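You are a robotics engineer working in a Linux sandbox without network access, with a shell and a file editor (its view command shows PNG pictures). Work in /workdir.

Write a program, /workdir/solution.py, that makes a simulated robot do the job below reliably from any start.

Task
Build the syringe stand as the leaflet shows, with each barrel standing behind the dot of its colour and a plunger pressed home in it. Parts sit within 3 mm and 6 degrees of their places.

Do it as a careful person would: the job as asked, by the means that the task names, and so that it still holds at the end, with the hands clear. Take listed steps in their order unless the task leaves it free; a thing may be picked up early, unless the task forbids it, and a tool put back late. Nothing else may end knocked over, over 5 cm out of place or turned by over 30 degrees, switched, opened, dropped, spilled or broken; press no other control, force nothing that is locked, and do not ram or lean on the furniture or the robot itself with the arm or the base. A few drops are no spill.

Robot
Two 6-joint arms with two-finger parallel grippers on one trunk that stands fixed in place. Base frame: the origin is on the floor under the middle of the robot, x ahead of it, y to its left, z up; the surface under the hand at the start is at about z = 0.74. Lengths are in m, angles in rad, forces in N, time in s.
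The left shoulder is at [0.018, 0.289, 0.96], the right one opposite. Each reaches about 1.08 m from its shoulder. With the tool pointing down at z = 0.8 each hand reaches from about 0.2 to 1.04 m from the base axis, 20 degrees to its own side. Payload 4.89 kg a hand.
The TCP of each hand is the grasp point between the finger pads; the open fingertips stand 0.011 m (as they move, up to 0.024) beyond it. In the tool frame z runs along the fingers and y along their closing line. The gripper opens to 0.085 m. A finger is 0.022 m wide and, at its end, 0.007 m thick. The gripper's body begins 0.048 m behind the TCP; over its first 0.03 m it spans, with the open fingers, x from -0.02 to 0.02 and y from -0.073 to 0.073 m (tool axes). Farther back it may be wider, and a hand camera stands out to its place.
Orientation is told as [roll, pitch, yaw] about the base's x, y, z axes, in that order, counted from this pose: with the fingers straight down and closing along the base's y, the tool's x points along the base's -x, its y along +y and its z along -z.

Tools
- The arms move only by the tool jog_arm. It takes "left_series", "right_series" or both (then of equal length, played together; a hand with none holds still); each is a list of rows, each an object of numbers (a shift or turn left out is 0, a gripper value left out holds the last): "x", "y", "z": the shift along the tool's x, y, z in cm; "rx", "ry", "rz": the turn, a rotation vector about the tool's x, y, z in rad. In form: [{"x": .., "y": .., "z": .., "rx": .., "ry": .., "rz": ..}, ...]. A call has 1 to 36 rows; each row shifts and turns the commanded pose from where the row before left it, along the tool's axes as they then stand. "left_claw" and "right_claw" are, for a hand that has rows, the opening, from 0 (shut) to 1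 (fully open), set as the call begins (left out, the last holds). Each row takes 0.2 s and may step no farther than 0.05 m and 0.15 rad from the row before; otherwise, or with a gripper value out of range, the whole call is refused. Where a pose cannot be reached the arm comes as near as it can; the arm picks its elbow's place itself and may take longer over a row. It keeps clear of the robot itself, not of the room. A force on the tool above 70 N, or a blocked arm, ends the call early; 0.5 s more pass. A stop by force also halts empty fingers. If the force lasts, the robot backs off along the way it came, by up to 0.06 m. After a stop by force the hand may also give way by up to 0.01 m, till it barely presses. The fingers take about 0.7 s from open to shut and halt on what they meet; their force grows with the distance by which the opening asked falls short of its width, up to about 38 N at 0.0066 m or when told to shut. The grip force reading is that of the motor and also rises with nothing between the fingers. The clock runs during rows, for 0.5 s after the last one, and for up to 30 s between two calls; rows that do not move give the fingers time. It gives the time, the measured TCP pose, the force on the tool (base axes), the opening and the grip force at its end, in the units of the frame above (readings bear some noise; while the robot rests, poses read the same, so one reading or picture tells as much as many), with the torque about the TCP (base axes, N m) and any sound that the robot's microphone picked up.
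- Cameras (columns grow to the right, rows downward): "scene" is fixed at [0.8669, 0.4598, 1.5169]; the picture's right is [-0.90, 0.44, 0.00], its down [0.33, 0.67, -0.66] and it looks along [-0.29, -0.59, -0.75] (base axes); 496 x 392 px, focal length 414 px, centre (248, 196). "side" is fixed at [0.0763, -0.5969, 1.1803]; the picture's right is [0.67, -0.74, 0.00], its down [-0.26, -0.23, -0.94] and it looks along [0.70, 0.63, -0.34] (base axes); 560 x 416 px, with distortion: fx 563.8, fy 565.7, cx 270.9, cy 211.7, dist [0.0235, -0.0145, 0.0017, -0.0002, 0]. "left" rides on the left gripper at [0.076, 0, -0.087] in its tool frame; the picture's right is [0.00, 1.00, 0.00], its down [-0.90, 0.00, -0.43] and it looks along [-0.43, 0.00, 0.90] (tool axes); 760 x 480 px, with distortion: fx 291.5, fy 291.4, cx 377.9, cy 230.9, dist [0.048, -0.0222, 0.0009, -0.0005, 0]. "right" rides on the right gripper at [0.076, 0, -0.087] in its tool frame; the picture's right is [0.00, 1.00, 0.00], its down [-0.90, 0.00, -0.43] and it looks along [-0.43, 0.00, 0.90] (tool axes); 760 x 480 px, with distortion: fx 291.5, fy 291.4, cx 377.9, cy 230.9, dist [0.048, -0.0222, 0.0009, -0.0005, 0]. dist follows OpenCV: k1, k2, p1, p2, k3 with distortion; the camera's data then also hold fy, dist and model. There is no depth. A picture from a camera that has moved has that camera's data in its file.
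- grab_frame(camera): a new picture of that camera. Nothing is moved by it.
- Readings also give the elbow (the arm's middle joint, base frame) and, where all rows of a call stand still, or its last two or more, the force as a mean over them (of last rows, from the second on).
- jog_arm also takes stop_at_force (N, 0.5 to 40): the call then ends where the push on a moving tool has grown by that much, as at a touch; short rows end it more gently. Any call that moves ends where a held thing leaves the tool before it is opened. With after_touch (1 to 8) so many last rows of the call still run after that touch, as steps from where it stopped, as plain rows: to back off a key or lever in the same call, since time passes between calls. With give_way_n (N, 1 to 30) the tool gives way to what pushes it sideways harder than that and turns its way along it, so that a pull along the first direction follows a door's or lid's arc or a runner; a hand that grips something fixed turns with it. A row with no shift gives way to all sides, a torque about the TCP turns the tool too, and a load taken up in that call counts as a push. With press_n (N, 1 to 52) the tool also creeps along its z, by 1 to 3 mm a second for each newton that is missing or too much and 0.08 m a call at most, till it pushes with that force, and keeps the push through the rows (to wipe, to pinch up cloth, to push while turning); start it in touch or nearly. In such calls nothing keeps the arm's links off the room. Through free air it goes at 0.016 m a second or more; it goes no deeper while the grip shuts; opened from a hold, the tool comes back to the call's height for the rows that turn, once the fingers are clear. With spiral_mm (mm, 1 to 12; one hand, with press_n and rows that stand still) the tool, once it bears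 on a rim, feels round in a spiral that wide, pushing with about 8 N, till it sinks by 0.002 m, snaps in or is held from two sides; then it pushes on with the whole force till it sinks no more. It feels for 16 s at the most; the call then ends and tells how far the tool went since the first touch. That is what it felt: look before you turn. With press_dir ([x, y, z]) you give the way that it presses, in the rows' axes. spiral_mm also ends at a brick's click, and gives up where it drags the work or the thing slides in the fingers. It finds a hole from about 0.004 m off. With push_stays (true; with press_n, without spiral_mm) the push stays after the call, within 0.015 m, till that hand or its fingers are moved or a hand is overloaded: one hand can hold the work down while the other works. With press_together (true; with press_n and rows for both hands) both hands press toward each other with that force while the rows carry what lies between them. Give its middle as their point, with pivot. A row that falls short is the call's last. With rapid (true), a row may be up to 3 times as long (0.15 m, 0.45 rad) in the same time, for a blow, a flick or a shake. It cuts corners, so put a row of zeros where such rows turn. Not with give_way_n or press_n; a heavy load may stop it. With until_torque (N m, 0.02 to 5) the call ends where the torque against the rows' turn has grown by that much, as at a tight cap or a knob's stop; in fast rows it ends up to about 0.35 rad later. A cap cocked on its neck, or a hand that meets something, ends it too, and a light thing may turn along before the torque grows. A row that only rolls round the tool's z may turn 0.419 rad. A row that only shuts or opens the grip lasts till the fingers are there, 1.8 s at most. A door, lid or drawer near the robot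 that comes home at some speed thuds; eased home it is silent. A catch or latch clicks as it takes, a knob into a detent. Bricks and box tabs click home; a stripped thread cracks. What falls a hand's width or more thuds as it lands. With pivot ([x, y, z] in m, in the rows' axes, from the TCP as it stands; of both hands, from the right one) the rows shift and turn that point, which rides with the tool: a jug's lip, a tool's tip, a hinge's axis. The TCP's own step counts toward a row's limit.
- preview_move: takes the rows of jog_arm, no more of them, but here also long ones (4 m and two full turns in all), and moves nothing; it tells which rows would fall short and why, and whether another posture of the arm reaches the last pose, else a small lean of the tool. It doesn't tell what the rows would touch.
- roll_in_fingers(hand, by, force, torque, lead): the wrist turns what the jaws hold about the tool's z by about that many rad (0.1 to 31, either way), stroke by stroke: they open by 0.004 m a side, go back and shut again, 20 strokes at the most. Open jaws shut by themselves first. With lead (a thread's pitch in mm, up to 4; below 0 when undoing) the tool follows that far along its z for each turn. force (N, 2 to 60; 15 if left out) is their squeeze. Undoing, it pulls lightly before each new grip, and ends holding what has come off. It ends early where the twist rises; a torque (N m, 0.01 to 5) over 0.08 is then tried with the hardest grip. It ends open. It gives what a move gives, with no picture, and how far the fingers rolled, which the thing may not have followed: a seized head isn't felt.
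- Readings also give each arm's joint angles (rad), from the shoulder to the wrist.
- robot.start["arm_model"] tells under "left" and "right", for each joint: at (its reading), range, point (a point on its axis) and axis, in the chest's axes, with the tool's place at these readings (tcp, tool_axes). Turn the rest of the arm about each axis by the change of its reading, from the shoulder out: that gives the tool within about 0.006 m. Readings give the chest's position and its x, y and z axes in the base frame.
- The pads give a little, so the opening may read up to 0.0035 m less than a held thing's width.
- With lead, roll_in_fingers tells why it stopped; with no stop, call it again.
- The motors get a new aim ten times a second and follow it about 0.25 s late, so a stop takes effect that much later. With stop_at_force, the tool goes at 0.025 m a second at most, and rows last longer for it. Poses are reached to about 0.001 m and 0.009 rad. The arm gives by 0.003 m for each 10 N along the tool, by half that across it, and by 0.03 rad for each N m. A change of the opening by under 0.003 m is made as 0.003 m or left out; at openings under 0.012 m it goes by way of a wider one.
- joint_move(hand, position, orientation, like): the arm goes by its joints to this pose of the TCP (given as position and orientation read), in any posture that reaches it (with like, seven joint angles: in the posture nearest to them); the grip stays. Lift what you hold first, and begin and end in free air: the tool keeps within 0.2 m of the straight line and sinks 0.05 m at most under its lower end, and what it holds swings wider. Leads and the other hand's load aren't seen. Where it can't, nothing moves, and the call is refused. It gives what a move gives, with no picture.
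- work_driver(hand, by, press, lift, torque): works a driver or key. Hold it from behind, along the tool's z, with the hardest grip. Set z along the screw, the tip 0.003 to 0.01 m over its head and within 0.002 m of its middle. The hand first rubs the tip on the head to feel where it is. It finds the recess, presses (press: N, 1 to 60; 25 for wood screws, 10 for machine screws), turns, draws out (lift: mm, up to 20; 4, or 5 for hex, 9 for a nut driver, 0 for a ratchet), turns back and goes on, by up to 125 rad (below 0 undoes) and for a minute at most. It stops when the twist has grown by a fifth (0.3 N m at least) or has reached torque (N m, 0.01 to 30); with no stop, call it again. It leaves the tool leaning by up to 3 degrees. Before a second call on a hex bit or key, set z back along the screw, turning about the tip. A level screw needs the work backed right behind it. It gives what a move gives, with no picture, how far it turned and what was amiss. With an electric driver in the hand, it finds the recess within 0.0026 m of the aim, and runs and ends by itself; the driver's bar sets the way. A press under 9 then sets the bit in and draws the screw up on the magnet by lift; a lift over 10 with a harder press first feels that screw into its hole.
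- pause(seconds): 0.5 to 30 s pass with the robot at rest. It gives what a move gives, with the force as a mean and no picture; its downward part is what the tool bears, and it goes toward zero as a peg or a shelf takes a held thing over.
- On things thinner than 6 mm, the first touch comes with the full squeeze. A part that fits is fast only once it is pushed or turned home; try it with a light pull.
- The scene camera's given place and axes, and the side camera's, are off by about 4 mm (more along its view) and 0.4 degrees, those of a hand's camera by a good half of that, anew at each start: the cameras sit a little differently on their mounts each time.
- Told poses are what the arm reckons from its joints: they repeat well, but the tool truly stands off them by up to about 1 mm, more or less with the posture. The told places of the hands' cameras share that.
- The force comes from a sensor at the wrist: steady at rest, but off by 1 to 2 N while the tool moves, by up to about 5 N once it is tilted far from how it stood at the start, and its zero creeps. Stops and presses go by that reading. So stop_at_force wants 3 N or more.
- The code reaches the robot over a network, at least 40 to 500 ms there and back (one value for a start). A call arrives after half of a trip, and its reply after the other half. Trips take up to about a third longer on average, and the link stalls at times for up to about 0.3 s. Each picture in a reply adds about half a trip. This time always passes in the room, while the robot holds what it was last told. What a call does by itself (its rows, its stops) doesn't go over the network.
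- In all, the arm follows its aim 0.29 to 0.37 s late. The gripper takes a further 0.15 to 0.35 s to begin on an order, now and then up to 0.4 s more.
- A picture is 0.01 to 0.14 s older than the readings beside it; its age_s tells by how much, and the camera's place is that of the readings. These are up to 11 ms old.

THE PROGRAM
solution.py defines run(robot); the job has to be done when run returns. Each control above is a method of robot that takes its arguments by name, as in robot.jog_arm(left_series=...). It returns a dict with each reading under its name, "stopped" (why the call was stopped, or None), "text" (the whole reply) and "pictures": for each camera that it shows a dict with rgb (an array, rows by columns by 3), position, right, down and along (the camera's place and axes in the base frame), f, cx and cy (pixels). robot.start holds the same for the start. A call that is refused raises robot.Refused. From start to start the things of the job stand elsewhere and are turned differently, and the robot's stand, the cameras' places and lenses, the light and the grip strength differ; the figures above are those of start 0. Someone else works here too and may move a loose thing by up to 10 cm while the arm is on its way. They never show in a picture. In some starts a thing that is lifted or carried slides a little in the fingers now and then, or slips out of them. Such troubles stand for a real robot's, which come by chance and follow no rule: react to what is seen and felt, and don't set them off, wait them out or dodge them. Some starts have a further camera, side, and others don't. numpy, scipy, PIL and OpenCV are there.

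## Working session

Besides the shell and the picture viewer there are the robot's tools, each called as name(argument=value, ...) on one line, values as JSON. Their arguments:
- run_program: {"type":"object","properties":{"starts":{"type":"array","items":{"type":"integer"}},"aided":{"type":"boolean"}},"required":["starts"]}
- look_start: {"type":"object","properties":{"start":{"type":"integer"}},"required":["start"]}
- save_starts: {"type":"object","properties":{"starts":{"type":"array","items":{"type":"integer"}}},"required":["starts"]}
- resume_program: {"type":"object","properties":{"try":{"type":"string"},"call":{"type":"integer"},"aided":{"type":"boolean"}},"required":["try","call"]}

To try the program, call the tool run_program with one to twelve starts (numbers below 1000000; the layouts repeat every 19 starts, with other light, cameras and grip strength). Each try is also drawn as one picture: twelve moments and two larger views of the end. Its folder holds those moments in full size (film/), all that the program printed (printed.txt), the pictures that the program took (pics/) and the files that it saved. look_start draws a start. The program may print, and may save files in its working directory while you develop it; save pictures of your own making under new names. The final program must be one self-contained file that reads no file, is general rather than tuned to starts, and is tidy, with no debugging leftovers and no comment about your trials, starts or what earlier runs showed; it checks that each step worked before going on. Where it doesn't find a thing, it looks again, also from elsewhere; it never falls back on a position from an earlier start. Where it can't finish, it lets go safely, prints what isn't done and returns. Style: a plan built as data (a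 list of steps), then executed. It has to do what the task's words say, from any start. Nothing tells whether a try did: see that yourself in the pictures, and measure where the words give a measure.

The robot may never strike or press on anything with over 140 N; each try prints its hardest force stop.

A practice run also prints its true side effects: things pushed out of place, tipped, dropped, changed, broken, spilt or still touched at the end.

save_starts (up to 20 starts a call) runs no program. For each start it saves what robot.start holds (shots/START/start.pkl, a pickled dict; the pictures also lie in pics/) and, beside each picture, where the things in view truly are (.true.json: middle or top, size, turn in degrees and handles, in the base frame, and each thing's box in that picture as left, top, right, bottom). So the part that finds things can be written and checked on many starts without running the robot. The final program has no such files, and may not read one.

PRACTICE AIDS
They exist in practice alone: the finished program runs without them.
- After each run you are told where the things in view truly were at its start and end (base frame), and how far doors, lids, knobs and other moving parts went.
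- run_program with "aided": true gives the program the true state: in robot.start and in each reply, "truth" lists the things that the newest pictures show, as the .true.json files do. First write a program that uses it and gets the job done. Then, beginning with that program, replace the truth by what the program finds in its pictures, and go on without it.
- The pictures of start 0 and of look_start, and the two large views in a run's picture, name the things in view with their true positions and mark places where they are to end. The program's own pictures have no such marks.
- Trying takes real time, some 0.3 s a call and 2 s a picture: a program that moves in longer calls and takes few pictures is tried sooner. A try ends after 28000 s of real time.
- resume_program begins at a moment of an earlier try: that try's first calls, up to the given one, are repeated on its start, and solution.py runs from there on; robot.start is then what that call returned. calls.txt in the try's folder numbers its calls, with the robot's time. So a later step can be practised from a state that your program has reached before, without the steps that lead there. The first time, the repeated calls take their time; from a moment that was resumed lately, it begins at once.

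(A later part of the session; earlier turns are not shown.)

```bash
cd /workdir && cat dev/src/10_geometry.py dev/src/20_shapes.py
```

```text
"""Builds the syringe stand: two posts, the rail, four barrels and four plungers.

The hand cameras find the things by colour and then fit models of their edges. Grips are chosen by a search over
tilts and directions of the hand that weighs the room round it and the reach of the arm.
Lengths are in m, angles in rad, forces in N; poses are 4 x 4 matrices.
"""
import itertools
from dataclasses import dataclass
from functools import lru_cache

import cv2
import numpy as np
from scipy.spatial.transform import Rotation

# ---------------------------------------------------------------------------------------------------- poses

UP = np.array([0.0, 0.0, 1.0])
FINGERS_DOWN = np.diag([-1.0, 1.0, -1.0])
DEG = np.pi / 180


def frame(position=(0, 0, 0), axes=np.eye(3)):
    pose = np.eye(4)
    pose[:3, :3], pose[:3, 3] = axes, position
    return pose


def level(x, y, z, yaw=0.0):
    c, s = np.cos(yaw), np.sin(yaw)
    return frame((x, y, z), [[c, -s, 0], [s, c, 0], [0, 0, 1]])


def nudge(change):
    """The pose for a shift (first three numbers) and a rotation vector (last three)."""
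    return frame(change[:3], Rotation.from_rotvec(change[3:]).as_matrix())


def inverse(pose):
    return frame(-pose[:3, :3].T @ pose[:3, 3], pose[:3, :3].T)


def carry(pose, points):
    return np.asarray(points) @ pose[:3, :3].T + pose[:3, 3]


def shifted(pose, by):
    return frame(pose[:3, 3] + by, pose[:3, :3])


def raised(pose, by):
    return shifted(pose, UP * by)


def backed(pose, by):
    return shifted(pose, -pose[:3, 2] * by)


def yaw_of(pose):
    return np.arctan2(pose[1, 0], pose[0, 0])


def lean_of(pose):
    return np.arccos(np.clip(pose[2, 2], -1, 1))


def wrap(angle, period=2 * np.pi):
    return (angle + period / 2) % period - period / 2


def apart(a, b):
    return np.linalg.norm(a[:3, 3] - b[:3, 3])


def turn_between(a, b):
    return np.arccos(np.clip((np.trace(a[:3, :3].T @ b[:3, :3]) - 1) / 2, -1, 1))


def tool_pose(position, angles):
    return frame(position, Rotation.from_euler("xyz", angles).as_matrix() @ FINGERS_DOWN)


def tool_angles(pose):
    return Rotation.from_matrix(pose[:3, :3] @ FINGERS_DOWN).as_euler("xyz")


def aimed(point, tilt, heading, ahead):
    """The tool leans by tilt toward the heading, and the point lies so far ahead of the TCP."""
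    return backed(tool_pose(point, (0, -tilt, heading)), ahead)


def between(a, b, step, turn):
    """Poses from a (left out) to b; the wrist never turns through its rear, where its joint ends."""
    start, end = tool_angles(a), tool_angles(b)
    count = max(1, int(np.ceil(max(apart(a, b) / step, np.abs(end - start).sum() / turn) - 1e-6)))
    return [tool_pose(a[:3, 3] + (b[:3, 3] - a[:3, 3]) * k, start + (end - start) * k)
            for k in np.arange(1, count + 1) / count]


def spaced(low, high, step):
    return np.linspace(low, high, max(2, int(np.ceil((high - low) / step)) + 1))


# ---------------------------------------------------------------------------------------------------- the kit

TABLE = 0.74
CLEAR_HEIGHT = TABLE + 0.16         # above all parts, wherever they stand
SLAB = 0.036                        # height of the base and of the drying blocks
HOLE_ROW, DOT_ROW, DOT_RADIUS = 0.010, -0.0237, 0.008
POST_HOLES = (-0.112, 0.112)
BARREL_HOLES = (-0.069, -0.023, 0.023, 0.069)
COLOURS = ("red", "yellow", "green", "blue")
REST_HEIGHT = 0.012
LEAFLET_LEAN = 25 * DEG

# Height of each part's foot over the table once it is built in.
SEATED = {"post": 0.026, "rail": 0.078, "barrel": 0.007, "plunger": 0.040}
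# The places in a drying block: kind, x, y, height of the foot, turn.
BLOCK_SLOTS = (("post", 0.0, -0.052, 0.026, 0.0),
               ("barrel", 0.025, 0.002, 0.007, 90 * DEG), ("barrel", -0.025, 0.052, 0.007, 0.0),
               ("plunger", -0.025, 0.002, 0.004, 0.0), ("plunger", 0.025, 0.052, 0.004, 0.0))


@dataclass(frozen=True, eq=False)
class Solid:
    """A box, or a drum round its z axis that may be oval and may narrow toward its foot."""
    pose: np.ndarray
    half: np.ndarray
    round: bool = False
    taper: float = 1.0


def box(x, y, z):
    low, high = np.array([x, y, z], float).T
    return Solid(frame((low + high) / 2), (high - low) / 2)


def drum(low, high, radius, across=None, taper=1.0):
    return Solid(frame((0, 0, (low + high) / 2)), np.array([radius, across or radius, (high - low) / 2]), True, taper)


def leaflet_face(width=0.42, length=0.292):
    foot = nudge([0, 0, 0, -LEAFLET_LEAN, 0, 0])
    return Solid(foot @ frame((0, 0.001, length / 2)), np.array([width / 2, 0.001, length / 2]))


SOLIDS = {
    "base": [box((-0.13, 0.13), (-0.0425, 0.0425), (0, SLAB))],
    "block": [box((-0.0475, 0.0475), (-0.0725, 0.0725), (0, SLAB))],
    "rail": [box((-0.1275, 0.1275), (-0.017, 0.017), (0, 0.010))],
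    "rest": [box((x - 0.006, x + 0.006), (-0.03, 0.03), (0, REST_HEIGHT)) for x in (-0.092, 0.092)],
    "leaflet": [leaflet_face()],
    "post": [drum(0, 0.010, 0.0048), drum(0.010, 0.052, 0.009), drum(0.052, 0.0615, 0.0048)],
    "barrel": [drum(0, 0.020, 0.0028, taper=0.25), drum(0.020, 0.029, 0.0047), drum(0.029, 0.113, 0.0087),
               drum(0.113, 0.115, 0.017, 0.0105)],
    "plunger": [drum(0, 0.008, 0.0068), drum(0.008, 0.098, 0.0064), drum(0.098, 0.1005, 0.0095)],
}
LENGTH = {"post": 0.0615, "rail": 0.010, "barrel": 0.115, "plunger": 0.1005}
GRIP_WIDTH = {"post": 0.018, "rail": 0.034, "barrel": 0.0174, "plunger": 0.0127}
# Circles on top faces (holes, dots, the bore): x, y, z, radius.
RINGS = {
    "base": [(x, DOT_ROW, SLAB, DOT_RADIUS) for x in BARREL_HOLES],
    "rail": [(x, 0, 0.010, 0.0098) for x in BARREL_HOLES] + [(x, 0, 0.010, 0.0063) for x in POST_HOLES],
    "barrel": [(0, 0, 0.115, 0.0078)],
}


@dataclass(eq=False)
class Thing:
    """Its place is counted from its holder (a block, the base, a barrel, a hand), or else from the robot."""
    kind: str
    place: np.ndarray
    holder: object = None
    colour: str = ""

    @property
    def pose(self):
        return self.holder.pose @ self.place if self.holder else self.place

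    @property
    def name(self):
        return f"{self.colour} {self.kind}".strip()

    def put(self, pose, holder):
        self.holder, self.place = holder, inverse(holder.pose) @ pose if holder else pose

    def rides_on(self, other):
        return self is other or self.holder is other or (isinstance(self.holder, Thing) and self.holder.rides_on(other))


@lru_cache(None)
def skin(kind):
    """Points on the surface of a thing, for telling how near the hand comes."""
    points = []
    for solid in SOLIDS[kind]:
        a, b, c = solid.half
        if solid.round:
            turns = np.linspace(0, 2 * np.pi, 20 if c < 0.002 else 10, endpoint=False)
            grid = [(a * np.cos(t), b * np.sin(t), z) for t in turns for z in spaced(-c, c, 0.008)] + [(0, 0, c)]
        else:
            step = {"leaflet": 0.015, "rail": 0.005}.get(kind, 0.008)
            grid = itertools.product(spaced(-a, a, step), spaced(-b, b, step),
                                     spaced(-c, c, step) if kind == "leaflet" else [c])
        points.append(carry(solid.pose, list(grid)))
    return np.vstack(points)


# ---------------------------------------------------------------------------------------------------- the hand's shape

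FULL_OPENING = 0.0853
FINGERTIP = 0.024                   # beyond the TCP, with the jaws nearly shut


def link(start, end, half_width, half_thickness):
    """A bar between two points (y, z) of the tool's middle plane."""
    (y0, z0), (y1, z1) = start, end
    pose = nudge([0, (y0 + y1) / 2, (z0 + z1) / 2, np.arctan2(y0 - y1, z1 - z0), 0, 0])
    return Solid(pose, np.array([half_width, half_thickness, np.hypot(y1 - y0, z1 - z0) / 2 + half_thickness * 0.8]))


@lru_cache(64)
def hand_solids(opening):
    """The half of the gripper on the side of +y, in the tool frame; the other half mirrors it."""
    pad = opening / 2
    swing = pad - 0.0057
    joint = (0.0132 + swing, -0.0775 + np.sqrt(0.0575 ** 2 - swing ** 2))
    z = joint[1] + 0.0335
    crank = 0.67 - 0.8 * opening / FULL_OPENING
    return [box((-0.011, 0.011), (pad, pad + 0.008), (z - 0.0265, z + 0.011)),
            box((-0.0075, 0.0075), (pad + 0.006, pad + 0.0135), (z - 0.03, z + 0.005)),
            box((-0.0135, 0.0135), (pad + 0.002, pad + 0.030), (z - 0.046, z - 0.030)),
            link((0.0132, -0.0775), joint, 0.0185, 0.006),
            link((0.0306 + 0.0318 * np.cos(crank), -0.0835 + 0.0318 * np.sin(crank)), (pad + 0.0255, z - 0.039),
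                 0.0145, 0.0065),
            box((-0.015, 0.015), (0, 0.024), (-0.075, -0.048)),
            box((-0.015, 0.015), (0, 0.056), (-0.098, -0.062)),
            box((-0.038, 0.038), (0, 0.038), (-0.30, -0.095)),
            box((-0.056, -0.03), (0, 0.014), (-0.12, -0.08)),
            Solid(nudge([0.082, 0, -0.0995, 0, -25.5 * DEG, 0]), np.array([0.0135, 0.0135, 0.0125])),
            box((0.035, 0.07), (0, 0.006), (-0.13, -0.105))]


def box_gap(points, solids):
    """The least distance from the points to the boxes round the solids; below zero inside."""
    if not len(points):
        return np.inf
    poses, halves = np.array([s.pose for s in solids]), np.array([s.half for s in solids])
    beyond = np.abs((points[None] - poses[:, None, :3, 3]) @ poses[:, :3, :3]) - halves[:, None]
    return (np.linalg.norm(np.maximum(beyond, 0), axis=2) + np.minimum(beyond.max(axis=2), 0)).min()


def lowest(pose, solids):
    return min((pose @ s.pose)[2, 3] - np.abs((pose @ s.pose)[2, :3]) @ s.half for s in solids)


def rod_gap(points, start, end):
    along = np.clip((points - start) @ (end - start) / ((end - start) @ (end - start)), 0, 1)
    return np.linalg.norm(points - start - along[:, None] * (end - start), axis=1).min()


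class Arm:
    """The build of one arm: how far it reaches and where its wrist and forearm then lie."""

    def __init__(self, model, chest):
        point, axis = np.array(model["point"]) + chest, np.array(model["axis"])
        across = axis[1]
        in_plane = point - np.outer(point @ across, across)
        self.shoulder = point[0]
        self.upper, self.fore = np.linalg.norm(in_plane[3] - in_plane[1]), np.linalg.norm(in_plane[4] - in_plane[3])
        self.aside = (point[5] - point[0]) @ across
        self.wrist = abs((point[6] - point[5]) @ axis[5])
        self.tool = abs((np.array(model["tcp"]) + chest - point[5]) @ axis[6])

    def posture(self, pose):
        """The reach to spare at this tool pose (below zero: out of reach), and the links as (start, end, radius)."""
        centre = pose[:3, 3] - self.tool * pose[:3, 2]
        out = centre - self.shoulder
        distance = np.hypot(out[0], out[1])
        if distance < 0.24:
            return -1.0, []
        heading = np.arctan2(out[1], out[0]) - np.arcsin(self.aside / distance)
        across = np.array([-np.sin(heading), np.cos(heading), 0])
        forward = np.cross(pose[:3, 2], across)
        twist = wrap(tool_angles(pose)[2] - heading)
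        if np.linalg.norm(forward) < 0.45 or abs(twist) > 160 * DEG:
            return -1.0, []
        forward /= np.linalg.norm(forward)
        bend = centre - self.wrist * forward
        end = bend - self.aside * across
        span = np.linalg.norm(end - self.shoulder)
        spare = min(self.upper + self.fore - span, span - 0.25)
        if spare < 0:
            return spare, []
        line = (end - self.shoulder) / span
        foot = (self.upper ** 2 - self.fore ** 2 + span ** 2) / (2 * span)
        elbow = self.shoulder + foot * line + np.sqrt(max(self.upper ** 2 - foot ** 2, 0)) * np.cross(line, across)
        return spare, [(centre + 0.02 * forward, bend - 0.02 * forward, 0.045),
                       (bend, end - 0.15 * self.aside * across, 0.045), (end, elbow, 0.045)]
```

```bash
cd /workdir && cat dev/src/30_planning.py dev/src/40_camera.py dev/src/60_hand.py
```

```text
# ---------------------------------------------------------------------------------------------------- room and reach

MIN_REACH, MIN_GAP = 0.012, 0.002
APPROACH = 0.045                    # the last stretch to a part, along the fingers
HOVER = 0.008                       # of a part's foot over the hole that it goes into
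# How far a part is lifted to be free of a block; how high over its seat its foot meets the first hole.
DRAW_OUT = {"post": 0.018, "rail": 0.02, "barrel": 0.037, "plunger": 0.04}
ENTRY = {"post": 0.010, "rail": 0.0095, "barrel": 0.081, "plunger": 0.082}
JAW_PLAY = {"post": 0.014, "rail": 0.016, "barrel": 0.011, "plunger": 0.013}


class Room:
    """Tells how much room a hand has among some things."""

    def __init__(self, things, rods=()):
        self.points = np.vstack([carry(t.pose, skin(t.kind)) for t in things] + [np.zeros((0, 3))])
        self.rods = rods

    def gap(self, pose, opening, load=()):
        solids = hand_solids(round(opening, 3))
        local = (self.points - pose[:3, 3]) @ pose[:3, :3]
        near = local[(np.abs(local) < (0.17, 0.12, 0.3)).all(axis=1) & (local[:, 2] < 0.17)]
        gap = box_gap(near, load) if load else np.inf
        near = near[(near[:, 2] < 0.06) & (near[:, 0] < 0.13)]
        near[:, 1] = np.abs(near[:, 1])
        return min(gap, box_gap(near, solids), lowest(pose, solids + list(load)) - TABLE)

    def arm_gap(self, pose, links):
        """The room of wrist and forearm, less the margin that they need beyond the hand's."""
        gap = min(min(start[2], end[2]) - radius - TABLE for start, end, radius in links)
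        for start, end, radius in links if len(self.points) else ():
            gap = min(gap, rod_gap(self.points, start, end) - radius)
        own = np.vstack([np.linspace(start, end, 6) for start, end, _ in links + [(pose[:3, 3], links[0][0], 0)]])
        for start, end, radius in self.rods:
            gap = min(gap, rod_gap(own, start, end) - radius - 0.07)
        return gap - 0.012

    def margins(self, arm, stations, load=()):
        """The least room and the least reach to spare over stations (pose, opening)."""
        postures = [arm.posture(pose) for pose, _ in stations]
        reach = min(spare for spare, _ in postures)
        if reach < 0:
            return -1.0, reach
        low = int(np.argmin([pose[2, 3] for pose, _ in stations]))
        gap = min(self.arm_gap(stations[k][0], postures[k][1]) for k in {0, low, len(stations) - 1})
        for pose, opening in stations:
            if gap < 0:
                break
            gap = min(gap, self.gap(pose, opening, load))
        return gap, reach


def risk(gap, reach):
    if gap < MIN_GAP or reach < MIN_REACH:
        return np.inf
    return 4 * np.exp(-(gap - MIN_GAP) / 0.003) + 2 * np.exp(-(reach - MIN_REACH) / 0.015)


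def placed_solids(kind, pose):
    return [Solid(pose @ s.pose, s.half, s.round, s.taper) for s in SOLIDS[kind]]


# ---------------------------------------------------------------------------------------------------- grips

def upright_grips(kind):
    """Grips as (cost, tool pose in the part's frame at heading zero). Barrels and plungers are taken by their shafts,
    with the hand leaning so that the fingers pass under the flange or thumb disc."""
    if kind == "post":
        return [(abs(tilt - 30) / 40, aimed((0, 0, 0.035), tilt * DEG, 0, 0.010)) for tilt in (10, 20, 30, 40)]
    if kind == "rail":
        return [(abs(tilt) / 40 + abs(x) / 0.06, aimed((x, 0, 0.005), tilt * DEG, 0, 0.015 + 0.003 * abs(tilt) / 45))
                for tilt in (0, -15, 15, -30, 30, -40) for x in (0, -0.023, 0.023, -0.046, 0.046)]
    overhang = {"barrel": 0.0093, "plunger": 0.0071}[kind] + 0.003
    grips = []
    for tilt in np.array([35, 40, 45, 50, 55]) * DEG:
        under = 0.0025 + (0.011 / np.cos(tilt) + overhang) / np.tan(tilt)
        grips.append((abs(tilt - 48 * DEG) / 0.4, aimed((0, 0, LENGTH[kind] - under), tilt, 0, 0.012)))
    return grips


def release_height(kind, grip):
    """How far over its seat a part is let go, so that the fingers stay off the rail or the flange below."""
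    floor = {"barrel": ENTRY["barrel"], "plunger": ENTRY["plunger"]}.get(kind)
    if floor is None:
        return 0.0
    return max(0.0, floor + 0.004 - lowest(grip, hand_solids(round(GRIP_WIDTH[kind], 3))[:1]))


def pick_stations(kind, tool):
    wide, shut = GRIP_WIDTH[kind] + JAW_PLAY[kind], GRIP_WIDTH[kind]
    return ([(tool, wide), (tool, shut)] + [(backed(tool, APPROACH * k / 4), wide) for k in (1, 2, 3, 4)]
            + [(raised(tool, 0.015), shut), (raised(tool, 0.03), shut), (raised(backed(tool, APPROACH), 0.025), wide),
               (raised(tool, max(0.06, CLEAR_HEIGHT - TABLE - 0.1)), shut)])


def place_stations(kind, seat, grip):
    wide, shut = GRIP_WIDTH[kind] + JAW_PLAY[kind] * 0.7, GRIP_WIDTH[kind]
    tool = raised(seat @ grip, release_height(kind, grip))
    return ([(tool, wide), (tool, shut), (raised(tool, 0.015), shut)]
            + [(backed(tool, APPROACH * k / 3), wide) for k in (1, 2, 3)]
            + [(raised(seat @ grip, ENTRY[kind] + HOVER + 0.012), shut)])


def seat_turns(kind):
    """The turns about its axis at which a part sits as the leaflet shows."""
    return (0.0, np.pi) if kind in ("rail", "barrel") else np.arange(0, 360, 15) * DEG


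def placing_risk(arm, room, kind, seat, grip):
    """The best (cost, turn of the seat) for building in a part that is held so."""
    best = (np.inf, 0.0)
    options = [(heading_cost(arm, seat @ level(0, 0, 0, turn) @ grip, kind), turn) for turn in seat_turns(kind)]
    for cost, turn in sorted(options):
        if cost < best[0]:
            stations = place_stations(kind, seat @ level(0, 0, 0, turn), grip)
            best = min(best, (cost + risk(*room.margins(arm, stations)), turn))
    return best


def heading_cost(arm, tool, kind):
    out = tool[:3, 3] - arm.shoulder
    twist = abs(wrap(tool_angles(tool)[2] - np.arctan2(out[1], out[0]) / 2))
    return np.inf if twist > (150 if kind == "rail" else 95) * DEG else 0.3 * twist ** 2


def choose_grip(hands, rooms, part, seat):
    """The best (cost, hand, grip) for taking the part and building it in."""
    kind, best = part.kind, (np.inf, None, None)
    turns = (0.0, np.pi) if kind == "rail" else np.arange(0, 360, 15 if kind != "barrel" else 7.5) * DEG
    for hand, (cost, plain) in itertools.product(hands, sorted(upright_grips(kind), key=lambda g: g[0])):
        room, placing = rooms[hand.side], None
        cost += 2 * abs(part.pose[1, 3] - hand.arm.shoulder[1]) * (kind != "rail")
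        for turn in turns:
            grip = level(0, 0, 0, turn) @ plain
            total = cost + heading_cost(hand.arm, part.pose @ grip, kind)
            if total < best[0]:
                total += risk(*room.margins(hand.arm, pick_stations(kind, part.pose @ grip)))
            if total < best[0]:
                if placing is None or kind in ("rail", "barrel"):
                    placing = placing_risk(hand.arm, room, kind, seat, grip)[0]
                if total + placing < best[0]:
                    best = (total + placing, hand, grip)
    return best


# ---------------------------------------------------------------------------------------------------- pictures

def camera_pose(picture):
    axes = np.column_stack([picture["right"], picture["down"], picture["along"]])
    return frame(picture["position"], Rotation.from_matrix(axes).as_matrix())


# ---------------------------------------------------------------------------------------------------- moving a hand

class Setback(Exception):
    """Something did not go as planned; the step is taken up again from what is then seen."""


class Hand:
    """One arm with its gripper and camera. The rows of a call count from the commanded pose, so that is tracked."""

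    def __init__(self, robot, side, readings):
        self.robot, self.side, self.readings = robot, side, readings
        self.arm = Arm(robot.start["arm_model"][side], np.array(robot.start["chest position"]))
        self.pose = self.aim = self.told_pose()
        self.mount = inverse(self.pose) @ camera_pose(robot.start["pictures"][side])
        self.mount_error = np.eye(4)
        self.load = None

    def told_pose(self):
        return tool_pose(self.readings[self.side + "_position"], self.readings[self.side + "_orientation"])

    @property
    def opening(self):
        return self.readings[self.side + "_opening"]

    @property
    def load_solids(self):
        return placed_solids(self.load.kind, self.load.place) if self.load else []

    def rods(self):
        """The whole arm as (start, end, radius), for the other hand to keep away from."""
        _, links = self.arm.posture(self.aim)
        return links + [(self.aim[:3, 3], backed(self.aim, self.arm.tool)[:3, 3], 0.07)]

    def follow(self, poses, opening=None, **options):
        """Plays one row for each pose; tells why the motion was stopped, if it was."""
        if opening is not None:
            options[self.side + "_claw"] = float(np.clip(opening / FULL_OPENING, 0, 1))
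        for first in range(0, len(poses), 36):
            way = [self.aim] + poses[first:first + 36]
            steps = [inverse(a) @ b for a, b in zip(way, way[1:])]
            rows = [dict(zip(("x", "y", "z", "rx", "ry", "rz"),
                             [*map(float, step[:3, 3] * 100), *map(float, Rotation.from_matrix(step[:3, :3]).as_rotvec())]))
                    for step in steps]
            reply = self.robot.jog_arm(**{self.side + "_series": rows}, **options)
            self.readings.update(reply)
            self.pose, self.aim = self.told_pose(), way[-1]
            if reply["stopped"]:
                self.aim = nearest_on_way(way, self.pose)
                return reply["stopped"]
        return None

    def move(self, *goals, opening=None, last=-UP):
        """Goes through free air. The arm lands most exactly after short rows, so the way ends in such along `last`."""
        way = [self.aim]
        for goal in (*goals[:-1], shifted(goals[-1], -0.006 * last)):
            way += between(way[-1], goal, 0.04, 0.14)
        stopped = self.follow(way[1:] + between(way[-1], goals[-1], 0.003, 0.14) + [goals[-1]], opening)
        missed = apart(self.pose, self.aim) > 0.006 or turn_between(self.pose, self.aim) > 0.03
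        self.aim = frame(self.pose[:3, 3], (self.pose if turn_between(self.pose, self.aim) > 0.012 else self.aim)[:3, :3])
        if stopped or missed:
            raise Setback(f"the {self.side} hand did not get where it should: {stopped or 'it fell short'}")

    def feel(self, *goals, force, step=0.005):
        """Goes on until the push has grown by the force; tells whether it has."""
        way = [self.aim]
        for goal in goals:
            way += between(way[-1], goal, step, 0.05)
        return bool(self.follow(way[1:], stop_at_force=force))

    def jaws(self, opening):
        """Sets the opening and waits until the fingers are at rest."""
        self.follow([self.aim] * 4, opening)
        for _ in range(3):
            if abs(self.opening - opening) < 0.003 or self.readings[self.side + "_gripper_force"] > 12:
                break
            self.follow([self.aim] * 2, opening)


def nearest_on_way(way, pose):
    """After a stop the commanded pose lies on the way, as far along as the tool got."""
    fine = [way[0]] + [p for a, b in zip(way, way[1:]) for p in between(a, b, 0.0005, 0.01)]
    nearest = min(fine, key=lambda p: apart(p, pose) + 0.05 * turn_between(p, pose))
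    return nearest if apart(nearest, pose) < 0.003 and turn_between(nearest, pose) < 0.03 else pose
```

```bash
cd /workdir && cat dev/aided_job.py dev/load.py dev/t_plan.py dev/truth.py dev/geo.py
```

```text
import pickle
PARK = {s: tool_pose((0.38, y, 1.06), (0, 0, 0)) for s, y in (("left", 0.36), ("right", -0.36))}
NAMES={'base':'syringe stand base','block':'drying block','rail':'stand rail','post':'stand post','barrel':'syringe barrel','plunger':'syringe plunger','rest':'rail rest'}
class Job:
    def __init__(self, robot):
        self.robot = robot; readings = dict(robot.start); self.readings=readings
        self.hands = [Hand(robot, side, readings) for side in ("left", "right")]
        self.things = []; self.shots=[]; self.step=''; self.seen={}
    def of(self,k): return [t for t in self.things if t.kind==k]
    def look(self,hand,tag):
        rep=self.robot.grab_frame(camera=hand.side); pic=rep['pictures'][hand.side]
        hand.pose=camera_pose(pic)@inverse(hand.mount); self.truth=rep['truth']
        self.shots.append(dict(tag=tag,step=self.step,side=hand.side,pic=pic,tool=hand.pose,opening=hand.opening,truth=rep['truth'],time=self.readings['time'],
            things=[(t.kind,t.colour,t.pose,self.things.index(t.holder) if isinstance(t.holder,Thing) else ('hand' if t.holder else None)) for t in self.things]))
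        for t in self.things:
            if t.kind in NAMES and self.things:
                c=carry(t.pose,(0,0,{'base':.018,'block':.018,'rest':.006}.get(t.kind,LENGTH.get(t.kind,0)/2)))
                m=[u for u in rep['truth'] if u['name']==NAMES[t.kind]]
                if not m: continue
                u=min(m,key=lambda u:np.linalg.norm(u['centre']-c)); d=np.array(u['centre'])-c
                if t.holder is None and t.kind in('base','block','rail','rest') and np.linalg.norm(d)<.15:
                    if np.hypot(*d[:2])>.0012: print('  MOVED',tag,t.name,np.round(d*1000),round(wrap(u['yaw']*DEG-yaw_of(t.pose))/DEG)); t.place=level(*u['centre'][:2],t.pose[2,3],u['yaw']*DEG)
                elif t.holder is hand and (np.linalg.norm(d)>.0018 or u['tilt']>1): print('  SLID',tag,t.name,np.round(d*1000,1),u['tilt'])
    def room(self,hand,*without):
        other=self.hands[hand is self.hands[0]]
        return Room([t for t in self.things if t not in without and t is not hand.load], other.rods())
    def clear_pose(self,hand,pose,lift=0):
        low=lowest(pose,hand_solids(0.02)+hand.load_solids)
        return raised(pose,max(0,CLEAR_HEIGHT+lift-low))
    def travel(self,hand,goal,opening=None,last=-UP):
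        hand.move(self.clear_pose(hand,hand.aim),self.clear_pose(hand,goal),goal,opening=opening,last=last)
    def standoff(self,hand,tool,point):
        pose=self.clear_pose(hand,tool,0.007); _,pitch,heading=tool_angles(tool)
        ahead=np.array([np.cos(heading),np.sin(heading),0]); eye=(pose@hand.mount)[:3,3]
        back=(eye[2]-point[2])*np.tan(-pitch+7*DEG)-(point-eye)@ahead
        return shifted(pose,-ahead*np.clip(back,0,.1))
    def survey(self):
        T=list(self.robot.start['truth'])
        for hand in self.hands:
            hand.move(tool_pose((0.56,0.22*np.sign(hand.arm.shoulder[1]),1.08),(0,-12*DEG,0)))
        for hand in self.hands: self.look(hand,'survey'); T+=self.truth
        T=list({(t['name'],tuple(t['centre'])):t for t in T}.values())
        g=lambda n:[t for t in T if t['name']==n]
        b=g('syringe stand base')[-1]; self.base=Thing('base',level(*b['centre'][:2],TABLE,b['yaw']*DEG))
        b=g('stand rail')[-1]; rail=Thing('rail',level(*b['centre'][:2],TABLE+.012,b['yaw']*DEG)); th=[self.base,rail,Thing('rest',raised(rail.pose,-.012))]
        for p in g('drying block')[:2]:
            blk=Thing('block',level(*p['centre'][:2],TABLE,p['yaw']*DEG)); th.append(blk)
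            cols=iter(('blue','yellow') if p['centre'][1]>0 else ('red','green'))
            for k,x,y,z,t in BLOCK_SLOTS: th.append(Thing(k,level(x,y,z,t),blk,next(cols) if k=='barrel' else ''))
        for b in g('syringe leaflet'): th.append(Thing('leaflet',level(*b['centre'][:2],TABLE,b['yaw']*DEG)@frame((0,-.0965,0))))
        self.things=th
        for hand in self.hands[::-1]:
            self.use(hand)
            pt=carry(self.base.pose,(0,0,SLAB)); sg=np.sign(hand.arm.shoulder[1])
            for tilt,heading in ((10,-10),(0,-70),(0,60),(40,-25),(25,20)):
                pose=tool_pose(pt,(0,-tilt*DEG,sg*heading*DEG)); pose=self.standoff(hand,pose,pt)
                while hand.arm.posture(pose)[0]<.03: pose=shifted(pose,(-.01,sg*.004,0))
                self.travel(hand,pose); self.look(hand,'calib')
    def use(self,hand):
        other=self.hands[hand is self.hands[0]]
        if apart(other.aim,PARK[other.side])>.02: self.travel(other,PARK[other.side])
    def build(self,part,L):
        kind=part.kind; self.step=part.name
        for attempt in range(3):
            room=Room([t for t in self.things if t is not part])
            cost,hand,grip=choose_grip(self.hands,dict(left=room,right=room),part,self.base.pose@L)
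            self.use(hand); p0=part.pose; wide=GRIP_WIDTH[kind]+JAW_PLAY[kind]
            self.travel(hand,self.standoff(hand,part.pose@grip,np.r_[part.pose[:2,3],TABLE+SLAB]),opening=wide); self.look(hand,'standoff')
            if apart(p0,part.pose)>.005: continue
            tool=part.pose@grip
            self.travel(hand,backed(tool,APPROACH),last=tool[:3,2]); self.look(hand,'pre')
            if apart(p0,part.pose)<.005: break
        tool=part.pose@grip
        t=hand.feel(backed(tool,APPROACH-.005),tool,force=5)
        hand.jaws(0); self.look(hand,'grip')
        print(self.readings['time'],part.name,hand.side,'cost %.1f'%cost,np.round(tool_angles(tool)/DEG),'touch' if t else '','op',hand.opening,self.readings[hand.side+'_force'])
        part.put(part.pose,hand); part.place[:3,3]-=np.array([0,1,0])*part.place[1,3] if kind!='rail' else 0; hand.load=part; grip=inverse(part.place)
        hand.move(raised(hand.aim,DRAW_OUT[kind]+.01),last=UP); self.look(hand,'lifted')
        for attempt in range(3):
            seat=self.base.pose@L; b0=self.base.pose
            _,turn=placing_risk(hand.arm,self.room(hand),kind,seat,grip); L2=L@level(0,0,0,turn)
            self.travel(hand,self.standoff(hand,self.base.pose@L2@grip,np.r_[seat[:2,3],TABLE+SLAB])); self.look(hand,'carry')
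            if apart(b0,self.base.pose)>.005: continue
            self.travel(hand,raised(self.base.pose@L2@grip,ENTRY[kind]+HOVER)); self.look(hand,'hover')
            if apart(b0,self.base.pose)<.005: break
        seat=self.base.pose@L2; err=seat[:3,3]-part.pose[:3,3]
        rel=release_height(kind,grip); top=shifted(hand.aim,(err[0],err[1],-.003))
        if kind in('post','rail'):
            t=hand.feel(top,shifted(hand.aim,err-UP*.025),force=25 if kind=='post' else 12)
        else: t=hand.feel(top,shifted(hand.aim,err+UP*rel),force=5)
        print('    placed',np.round(tool_angles(hand.pose)/DEG),'touch',t,'rel %.1f'%(rel*1e3),np.round((part.pose[:3,3]-seat[:3,3])*1000,1),self.readings[hand.side+'_force'],[l for l in self.readings['text'].split('\n') if 'sound' in l or 'hear' in l],hand.opening)
        self.look(hand,'in')
        hand.jaws(GRIP_WIDTH[kind]+JAW_PLAY[kind]*.7); hand.load=None; part.holder,part.place=self.base,L2
        hand.move(backed(hand.aim,APPROACH),last=-hand.aim[:3,2]); self.look(hand,'released')
        u=min([u for u in self.truth if u['name']==NAMES[kind]],key=lambda u:np.linalg.norm(u['centre']-carry(seat,(0,0,LENGTH[kind]/2))))
        print('    now',np.round((u['centre']-carry(seat,(0,0,LENGTH[kind]/2)))*1000),'yaw',round(wrap(u['yaw']*DEG-yaw_of(self.base.pose),np.pi)/DEG),'tilt',u['tilt'])
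        if kind=='plunger':
            heading=tool_angles(hand.aim)[2]; tilt=30*DEG
            tool=aimed(carry(seat,(0,0,LENGTH[kind])),tilt,heading,0); tool=shifted(tool,-tool[:3,:3]@(.010,0,.0235))
            self.travel(hand,raised(tool,.012),opening=0); hand.jaws(0); self.look(hand,'press')
            t=hand.feel(raised(tool,-.03),force=25)
            print('    pressed',t,np.round((hand.pose[:3,3]-tool[:3,3])*1000,1),self.readings[hand.side+'_force'],[l for l in self.readings['text'].split('\n') if 'sound' in l or 'hear' in l])
            hand.move(raised(hand.aim,.03),last=UP)
def run(robot):
    job=Job(robot)
    try:
        job.survey(); base=job.base; of=job.of; steps=[]
        for p in of('post'): steps.append((p,min((level(u,HOLE_ROW,SEATED['post']) for u in POST_HOLES),key=lambda L:apart(base.pose@L,p.pose))))
        steps.append((of('rail')[0],level(0,HOLE_ROW,SEATED['rail'])))
        B=of('barrel')
        for p in B[0::2]+B[1::2]: steps.append((p,level(BARREL_HOLES[COLOURS.index(p.colour)],HOLE_ROW,SEATED['barrel'])))
        P=sorted(of('plunger'),key=lambda t:(t.holder.pose[1,3],t.place[1,3])); U=sorted(BARREL_HOLES,key=lambda u:carry(base.pose,(u,0,0))[1])
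        for p,u in zip(P,[U[1],U[0],U[2],U[3]]): steps.append((p,level(u,HOLE_ROW,SEATED['plunger'])))
        for p,L in steps: job.build(p,L)
        for h in job.hands: job.travel(h,PARK[h.side])
    except Setback as e:
        print('SETBACK',job.step,e); print(job.readings['text'])
        robot.pause(seconds=2)
        for h in job.hands: job.look(h,'setback')
        print([t for t in robot.grab_frame(camera='scene')['truth'] if t['tilt']>3])
    finally:
        pickle.dump(job.shots,open('shots.pkl','wb'))
import glob,sys,types
def source(upto='99'):
    return ''.join(open(f).read() for f in sorted(glob.glob('/workdir/dev/src/*.py')) if f.split('/')[-1][:2]<=upto)
def load(upto='99'):
    m=types.ModuleType('sol'); sys.modules['sol']=m
    open('/tmp/sol_src.py','w').write(source(upto))
    exec(compile(source(upto),'/tmp/sol_src.py','exec'),m.__dict__); return m
import sys,time; sys.path.insert(0,'/workdir/dev')
from load import load; from truth import *
S=load('30'); globals().update({k:v for k,v in S.__dict__.items() if not k.startswith('__')})
class H: pass
def world(s):
    T=truth(s); th=[]
    g=lambda n:[t for t in T if t['name']==n]
    b=g('syringe stand base')[0]; base=Thing('base',level(*b['centre'][:2],TABLE,b['yaw']*DEG))
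    b=g('stand rail')[0]; rail=Thing('rail',level(*b['centre'][:2],TABLE+.012,b['yaw']*DEG)); th=[base,rail,Thing('rest',raised(rail.pose,-.012))]
    for p in g('stand post'):
        yaw=p['yaw']*DEG; blk=Thing('block',level(*p['centre'][:2],TABLE,yaw)@frame((0,.052,0))); th.append(blk)
        cols=iter(('blue','yellow') if p['centre'][1]>0 else ('red','green'))
        for k,x,y,z,t in BLOCK_SLOTS: th.append(Thing(k,level(x,y,z,t),blk,next(cols) if k=='barrel' else ''))
    for b in g('syringe leaflet'): th.append(Thing('leaflet',level(*b['centre'][:2],TABLE,b['yaw']*DEG)@frame((0,-.0965,0))))
    return th
if __name__=='__main__':
  for s in map(int,sys.argv[1:]):
    st=start(s); th=world(s); base=th[0]; hands=[]
    for side in('left','right'):
        h=H(); h.side=side; h.arm=Arm(st['arm_model'][side],np.array(st['chest position'])); hands.append(h)
    if s==0: print(vars(hands[0].arm),vars(hands[1].arm))
    of=lambda k:[t for t in th if t.kind==k]
    steps=[]
    for p in of('post'): steps.append((p,min((level(u,HOLE_ROW,SEATED['post']) for u in POST_HOLES),key=lambda L:apart(base.pose@L,p.pose))))
    steps.append((th[1],level(0,HOLE_ROW,SEATED['rail'])))
    B=of('barrel')
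    for p in B[0::2]+B[1::2]: steps.append((p,level(BARREL_HOLES[COLOURS.index(p.colour)],HOLE_ROW,SEATED['barrel'])))
    P=sorted(of('plunger'),key=lambda t:(t.holder.pose[1,3],t.place[1,3])); U=sorted(BARREL_HOLES,key=lambda u:carry(base.pose,(u,0,0))[1])
    for p,u in zip(P,[U[1],U[0],U[2],U[3]]): steps.append((p,level(u,HOLE_ROW,SEATED['plunger'])))
    out=[];t0=time.time()
    for p,L in steps:
        room=Room([t for t in th if t is not p]); seat=base.pose@L
        c,h,g=choose_grip(hands,dict(left=room,right=room),p,seat)
        if h is None: out.append(p.name+' NONE')
        else:
            _,turn=placing_risk(h.arm,room,p.kind,seat,g); s2=seat@level(0,0,0,turn)
            m1=room.margins(h.arm,pick_stations(p.kind,p.pose@g)); m2=room.margins(h.arm,place_stations(p.kind,s2,g))
            a=tool_angles(p.pose@g)/DEG
            out.append('%s%s:%s %.1f t%.0f %.0f>%.0f g%.0f/%.0f r%.0f/%.0f'%(p.colour[:1],p.kind[:2],h.side[0],c,-a[1],a[2],tool_angles(s2@g)[2]/DEG,m1[0]*1e3,m2[0]*1e3,m1[1]*1e3,m2[1]*1e3))
        p.holder,p.place=base,L
    print(s,'%.0fs'%(time.time()-t0),' | '.join(out))
import json,glob,pickle,numpy as np
def truth(s):
    th={}
    for f in glob.glob(f'/workdir/shots/{s}/pics/*.true.json'):
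        for t in json.load(open(f))['things']: th[(t['name'],tuple(t['centre']))]=t
    return list(th.values())
def start(s): return pickle.load(open(f'/workdir/shots/{s}/start.pkl','rb'))
import numpy as np, cv2
def camR(p):
    R=np.column_stack([p['right'],p['down'],p['along']]); u,_,vt=np.linalg.svd(R); return u@vt
def project(p,X):
    X=np.asarray(X,float); c=(X-p['position'])@camR(p)
    x=c[...,0]/c[...,2]; y=c[...,1]/c[...,2]
    if 'dist' in p:
        k1,k2,p1,p2,k3=p['dist']; r=x*x+y*y; g=1+k1*r+k2*r*r+k3*r**3
        x,y=x*g+2*p1*x*y+p2*(r+2*x*x), y*g+p1*(r+2*y*y)+2*p2*x*y
    return np.stack([x*p['f']+p['cx'],y*p.get('fy',p['f'])+p['cy']],-1)
def rect(p,o,ex,ey,xr,yr,res):
    xs=np.arange(xr[0],xr[1],res); ys=np.arange(yr[0],yr[1],res)
    X=np.array(o)+xs[None,:,None]*np.array(ex)+ys[:,None,None]*np.array(ey)
    uv=project(p,X).astype(np.float32)
    return cv2.remap(p['rgb'],uv[...,0],uv[...,1],cv2.INTER_CUBIC)
def grid(im,xr,yr,res,step=0.01):
    im=im.copy()
    for x in np.arange(np.ceil(xr[0]/step)*step,xr[1],step):
        for y in np.arange(np.ceil(yr[0]/step)*step,yr[1],step):
            c=(int(round((x-xr[0])/res)),int(round((y-yr[0])/res)))
            cv2.drawMarker(im,c,(0,255,255) if abs(x)<1e-6 or abs(y)<1e-6 else (255,255,255),cv2.MARKER_CROSS,5,1)
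    return im
```

```bash
cd /workdir && sed -n 1,75p runs/009_start0/calls.txt | cut -c1-220; ls runs/009_start0 runs/009_start0/pics | head -40; cat dev/e2.py | head -60
```

```text
1 2.3 s jog_arm
2 4.6 s jog_arm
3 5.0 s grab_frame
4 5.5 s grab_frame
5 8.9 s jog_arm
6 12.4 s jog_arm
7 12.7 s grab_frame
8 16.8 s jog_arm
9 17.1 s grab_frame
10 22.7 s jog_arm
11 23.1 s grab_frame
12 28.5 s jog_arm
13 28.8 s grab_frame
14 32.7 s jog_arm
15 33.0 s grab_frame
16 37.6 s jog_arm
17 42.6 s jog_arm
18 43.0 s grab_frame
19 47.0 s jog_arm
20 47.3 s grab_frame
21 52.9 s jog_arm
22 53.3 s grab_frame
23 58.7 s jog_arm
24 59.1 s grab_frame
25 62.9 s jog_arm
26 63.2 s grab_frame
27 68.3 s jog_arm
28 68.7 s grab_frame
29 71.3 s jog_arm
30 71.7 s grab_frame
31 74.7 s jog_arm
32 77.1 s jog_arm
33 77.4 s grab_frame
34 79.4 s jog_arm
35 79.7 s grab_frame
36 83.4 s jog_arm
37 83.7 s grab_frame
38 86.5 s jog_arm
39 86.9 s grab_frame
40 89.5 s jog_arm
41 89.9 s grab_frame
42 92.3 s jog_arm
43 94.1 s jog_arm
44 94.5 s grab_frame
45 100.3 s jog_arm
46 105.0 s jog_arm
47 105.3 s grab_frame
48 108.0 s jog_arm
49 108.3 s grab_frame
50 111.3 s jog_arm
51 113.6 s jog_arm
52 114.0 s grab_frame
53 116.0 s jog_arm
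54 116.3 s grab_frame
55 120.0 s jog_arm
56 120.4 s grab_frame
57 123.2 s jog_arm
58 123.6 s grab_frame
59 126.0 s jog_arm
60 126.4 s grab_frame
61 128.8 s jog_arm
62 130.6 s jog_arm
63 131.0 s grab_frame
64 135.8 s jog_arm
65 141.5 s jog_arm
66 141.8 s grab_frame
67 144.6 s jog_arm
68 145.0 s grab_frame
69 148.0 s jog_arm
70 150.2 s jog_arm
71 150.5 s grab_frame
72 152.5 s jog_arm
73 152.9 s grab_frame
74 156.7 s jog_arm
75 157.1 s grab_frame
runs/009_start0:
calls.txt
film
film.png
pics
printed.txt
shots.pkl
solution.py

runs/009_start0/pics:
000_left.json
000_left.png
000_right.json
000_right.png
000_scene.json
000_scene.png
000_side.json
000_side.png
003_left.json
003_left.png
004_right.json
004_right.png
009_right.json
009_right.png
011_right.json
011_right.png
014_right.json
014_right.png
017_right.json
017_right.png
019_right.json
019_right.png
024_left.json
024_left.png
026_left.json
026_left.png
029_left.json
029_left.png
032_left.json
032_left.png
def run(robot):
    b=Bot(robot)
    def show(tag,h='right'):
        print(tag,b.last['time'],b.last[h+'_position'],b.last[h+'_orientation'],b.last[h+'_joint angles'],b.last[h+'_force'],b.last[h+'_opening'],b.last[h+'_gripper_force'])
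    P=np.array([0.55,-0.2,0.95]);R=rpy(0,-0.6,0.3)
    for i in range(6):
        b.go('right',P,R)
    for i in range(3):
        b.upd(robot.jog_arm(right_series=[dict(x=0)])); show('zero')
    b.upd(robot.pause(seconds=1)); show('pause')
    b.go('right',P,rpy(0,0,0)); show('s')
    b.upd(robot.pause(seconds=1)); show('pause')
    for i in range(8):
        b.upd(robot.jog_arm(right_series=[dict(y=0.03)])); show('y+.3mm')
    for i in range(6):
        b.upd(robot.jog_arm(right_series=[dict(y=-0.03)])); show('y-.3mm')
    for i in range(6):
        b.upd(robot.jog_arm(right_series=[dict(rz=0.002)])); show('rz')
    for i in range(6):
        b.upd(robot.jog_arm(right_series=[dict(rz=-0.002)])); show('-rz')
    r=robot.preview_move(right_series=[dict(x=-60)]); print(r['text'],r.keys())
    # gripper silhouettes
    b.go('right',[0.36,-0.33,1.08],rpy(0,0,0.73))
    for c in (1,0.4,0.2,0):
        b.go('right',[0.36,-0.33,1.08],rpy(0,0,0.73),claw=c,extra=4); b.shot('side',c); b.shot('right',c)
    b.go('right',[0.36,-0.33,1.08],rpy(0,0,0.73-1.57),claw=0.2); b.shot('side','x')
    b.go('right',[0.36,-0.33,1.0],rpy(0,0,0.73-1.57),claw=0.2); b.shot('side','x')
    b.go('right',[0.36,-0.33,1.0],rpy(0,0,0.73),claw=0.2); b.shot('side','x')
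    b.save()
```

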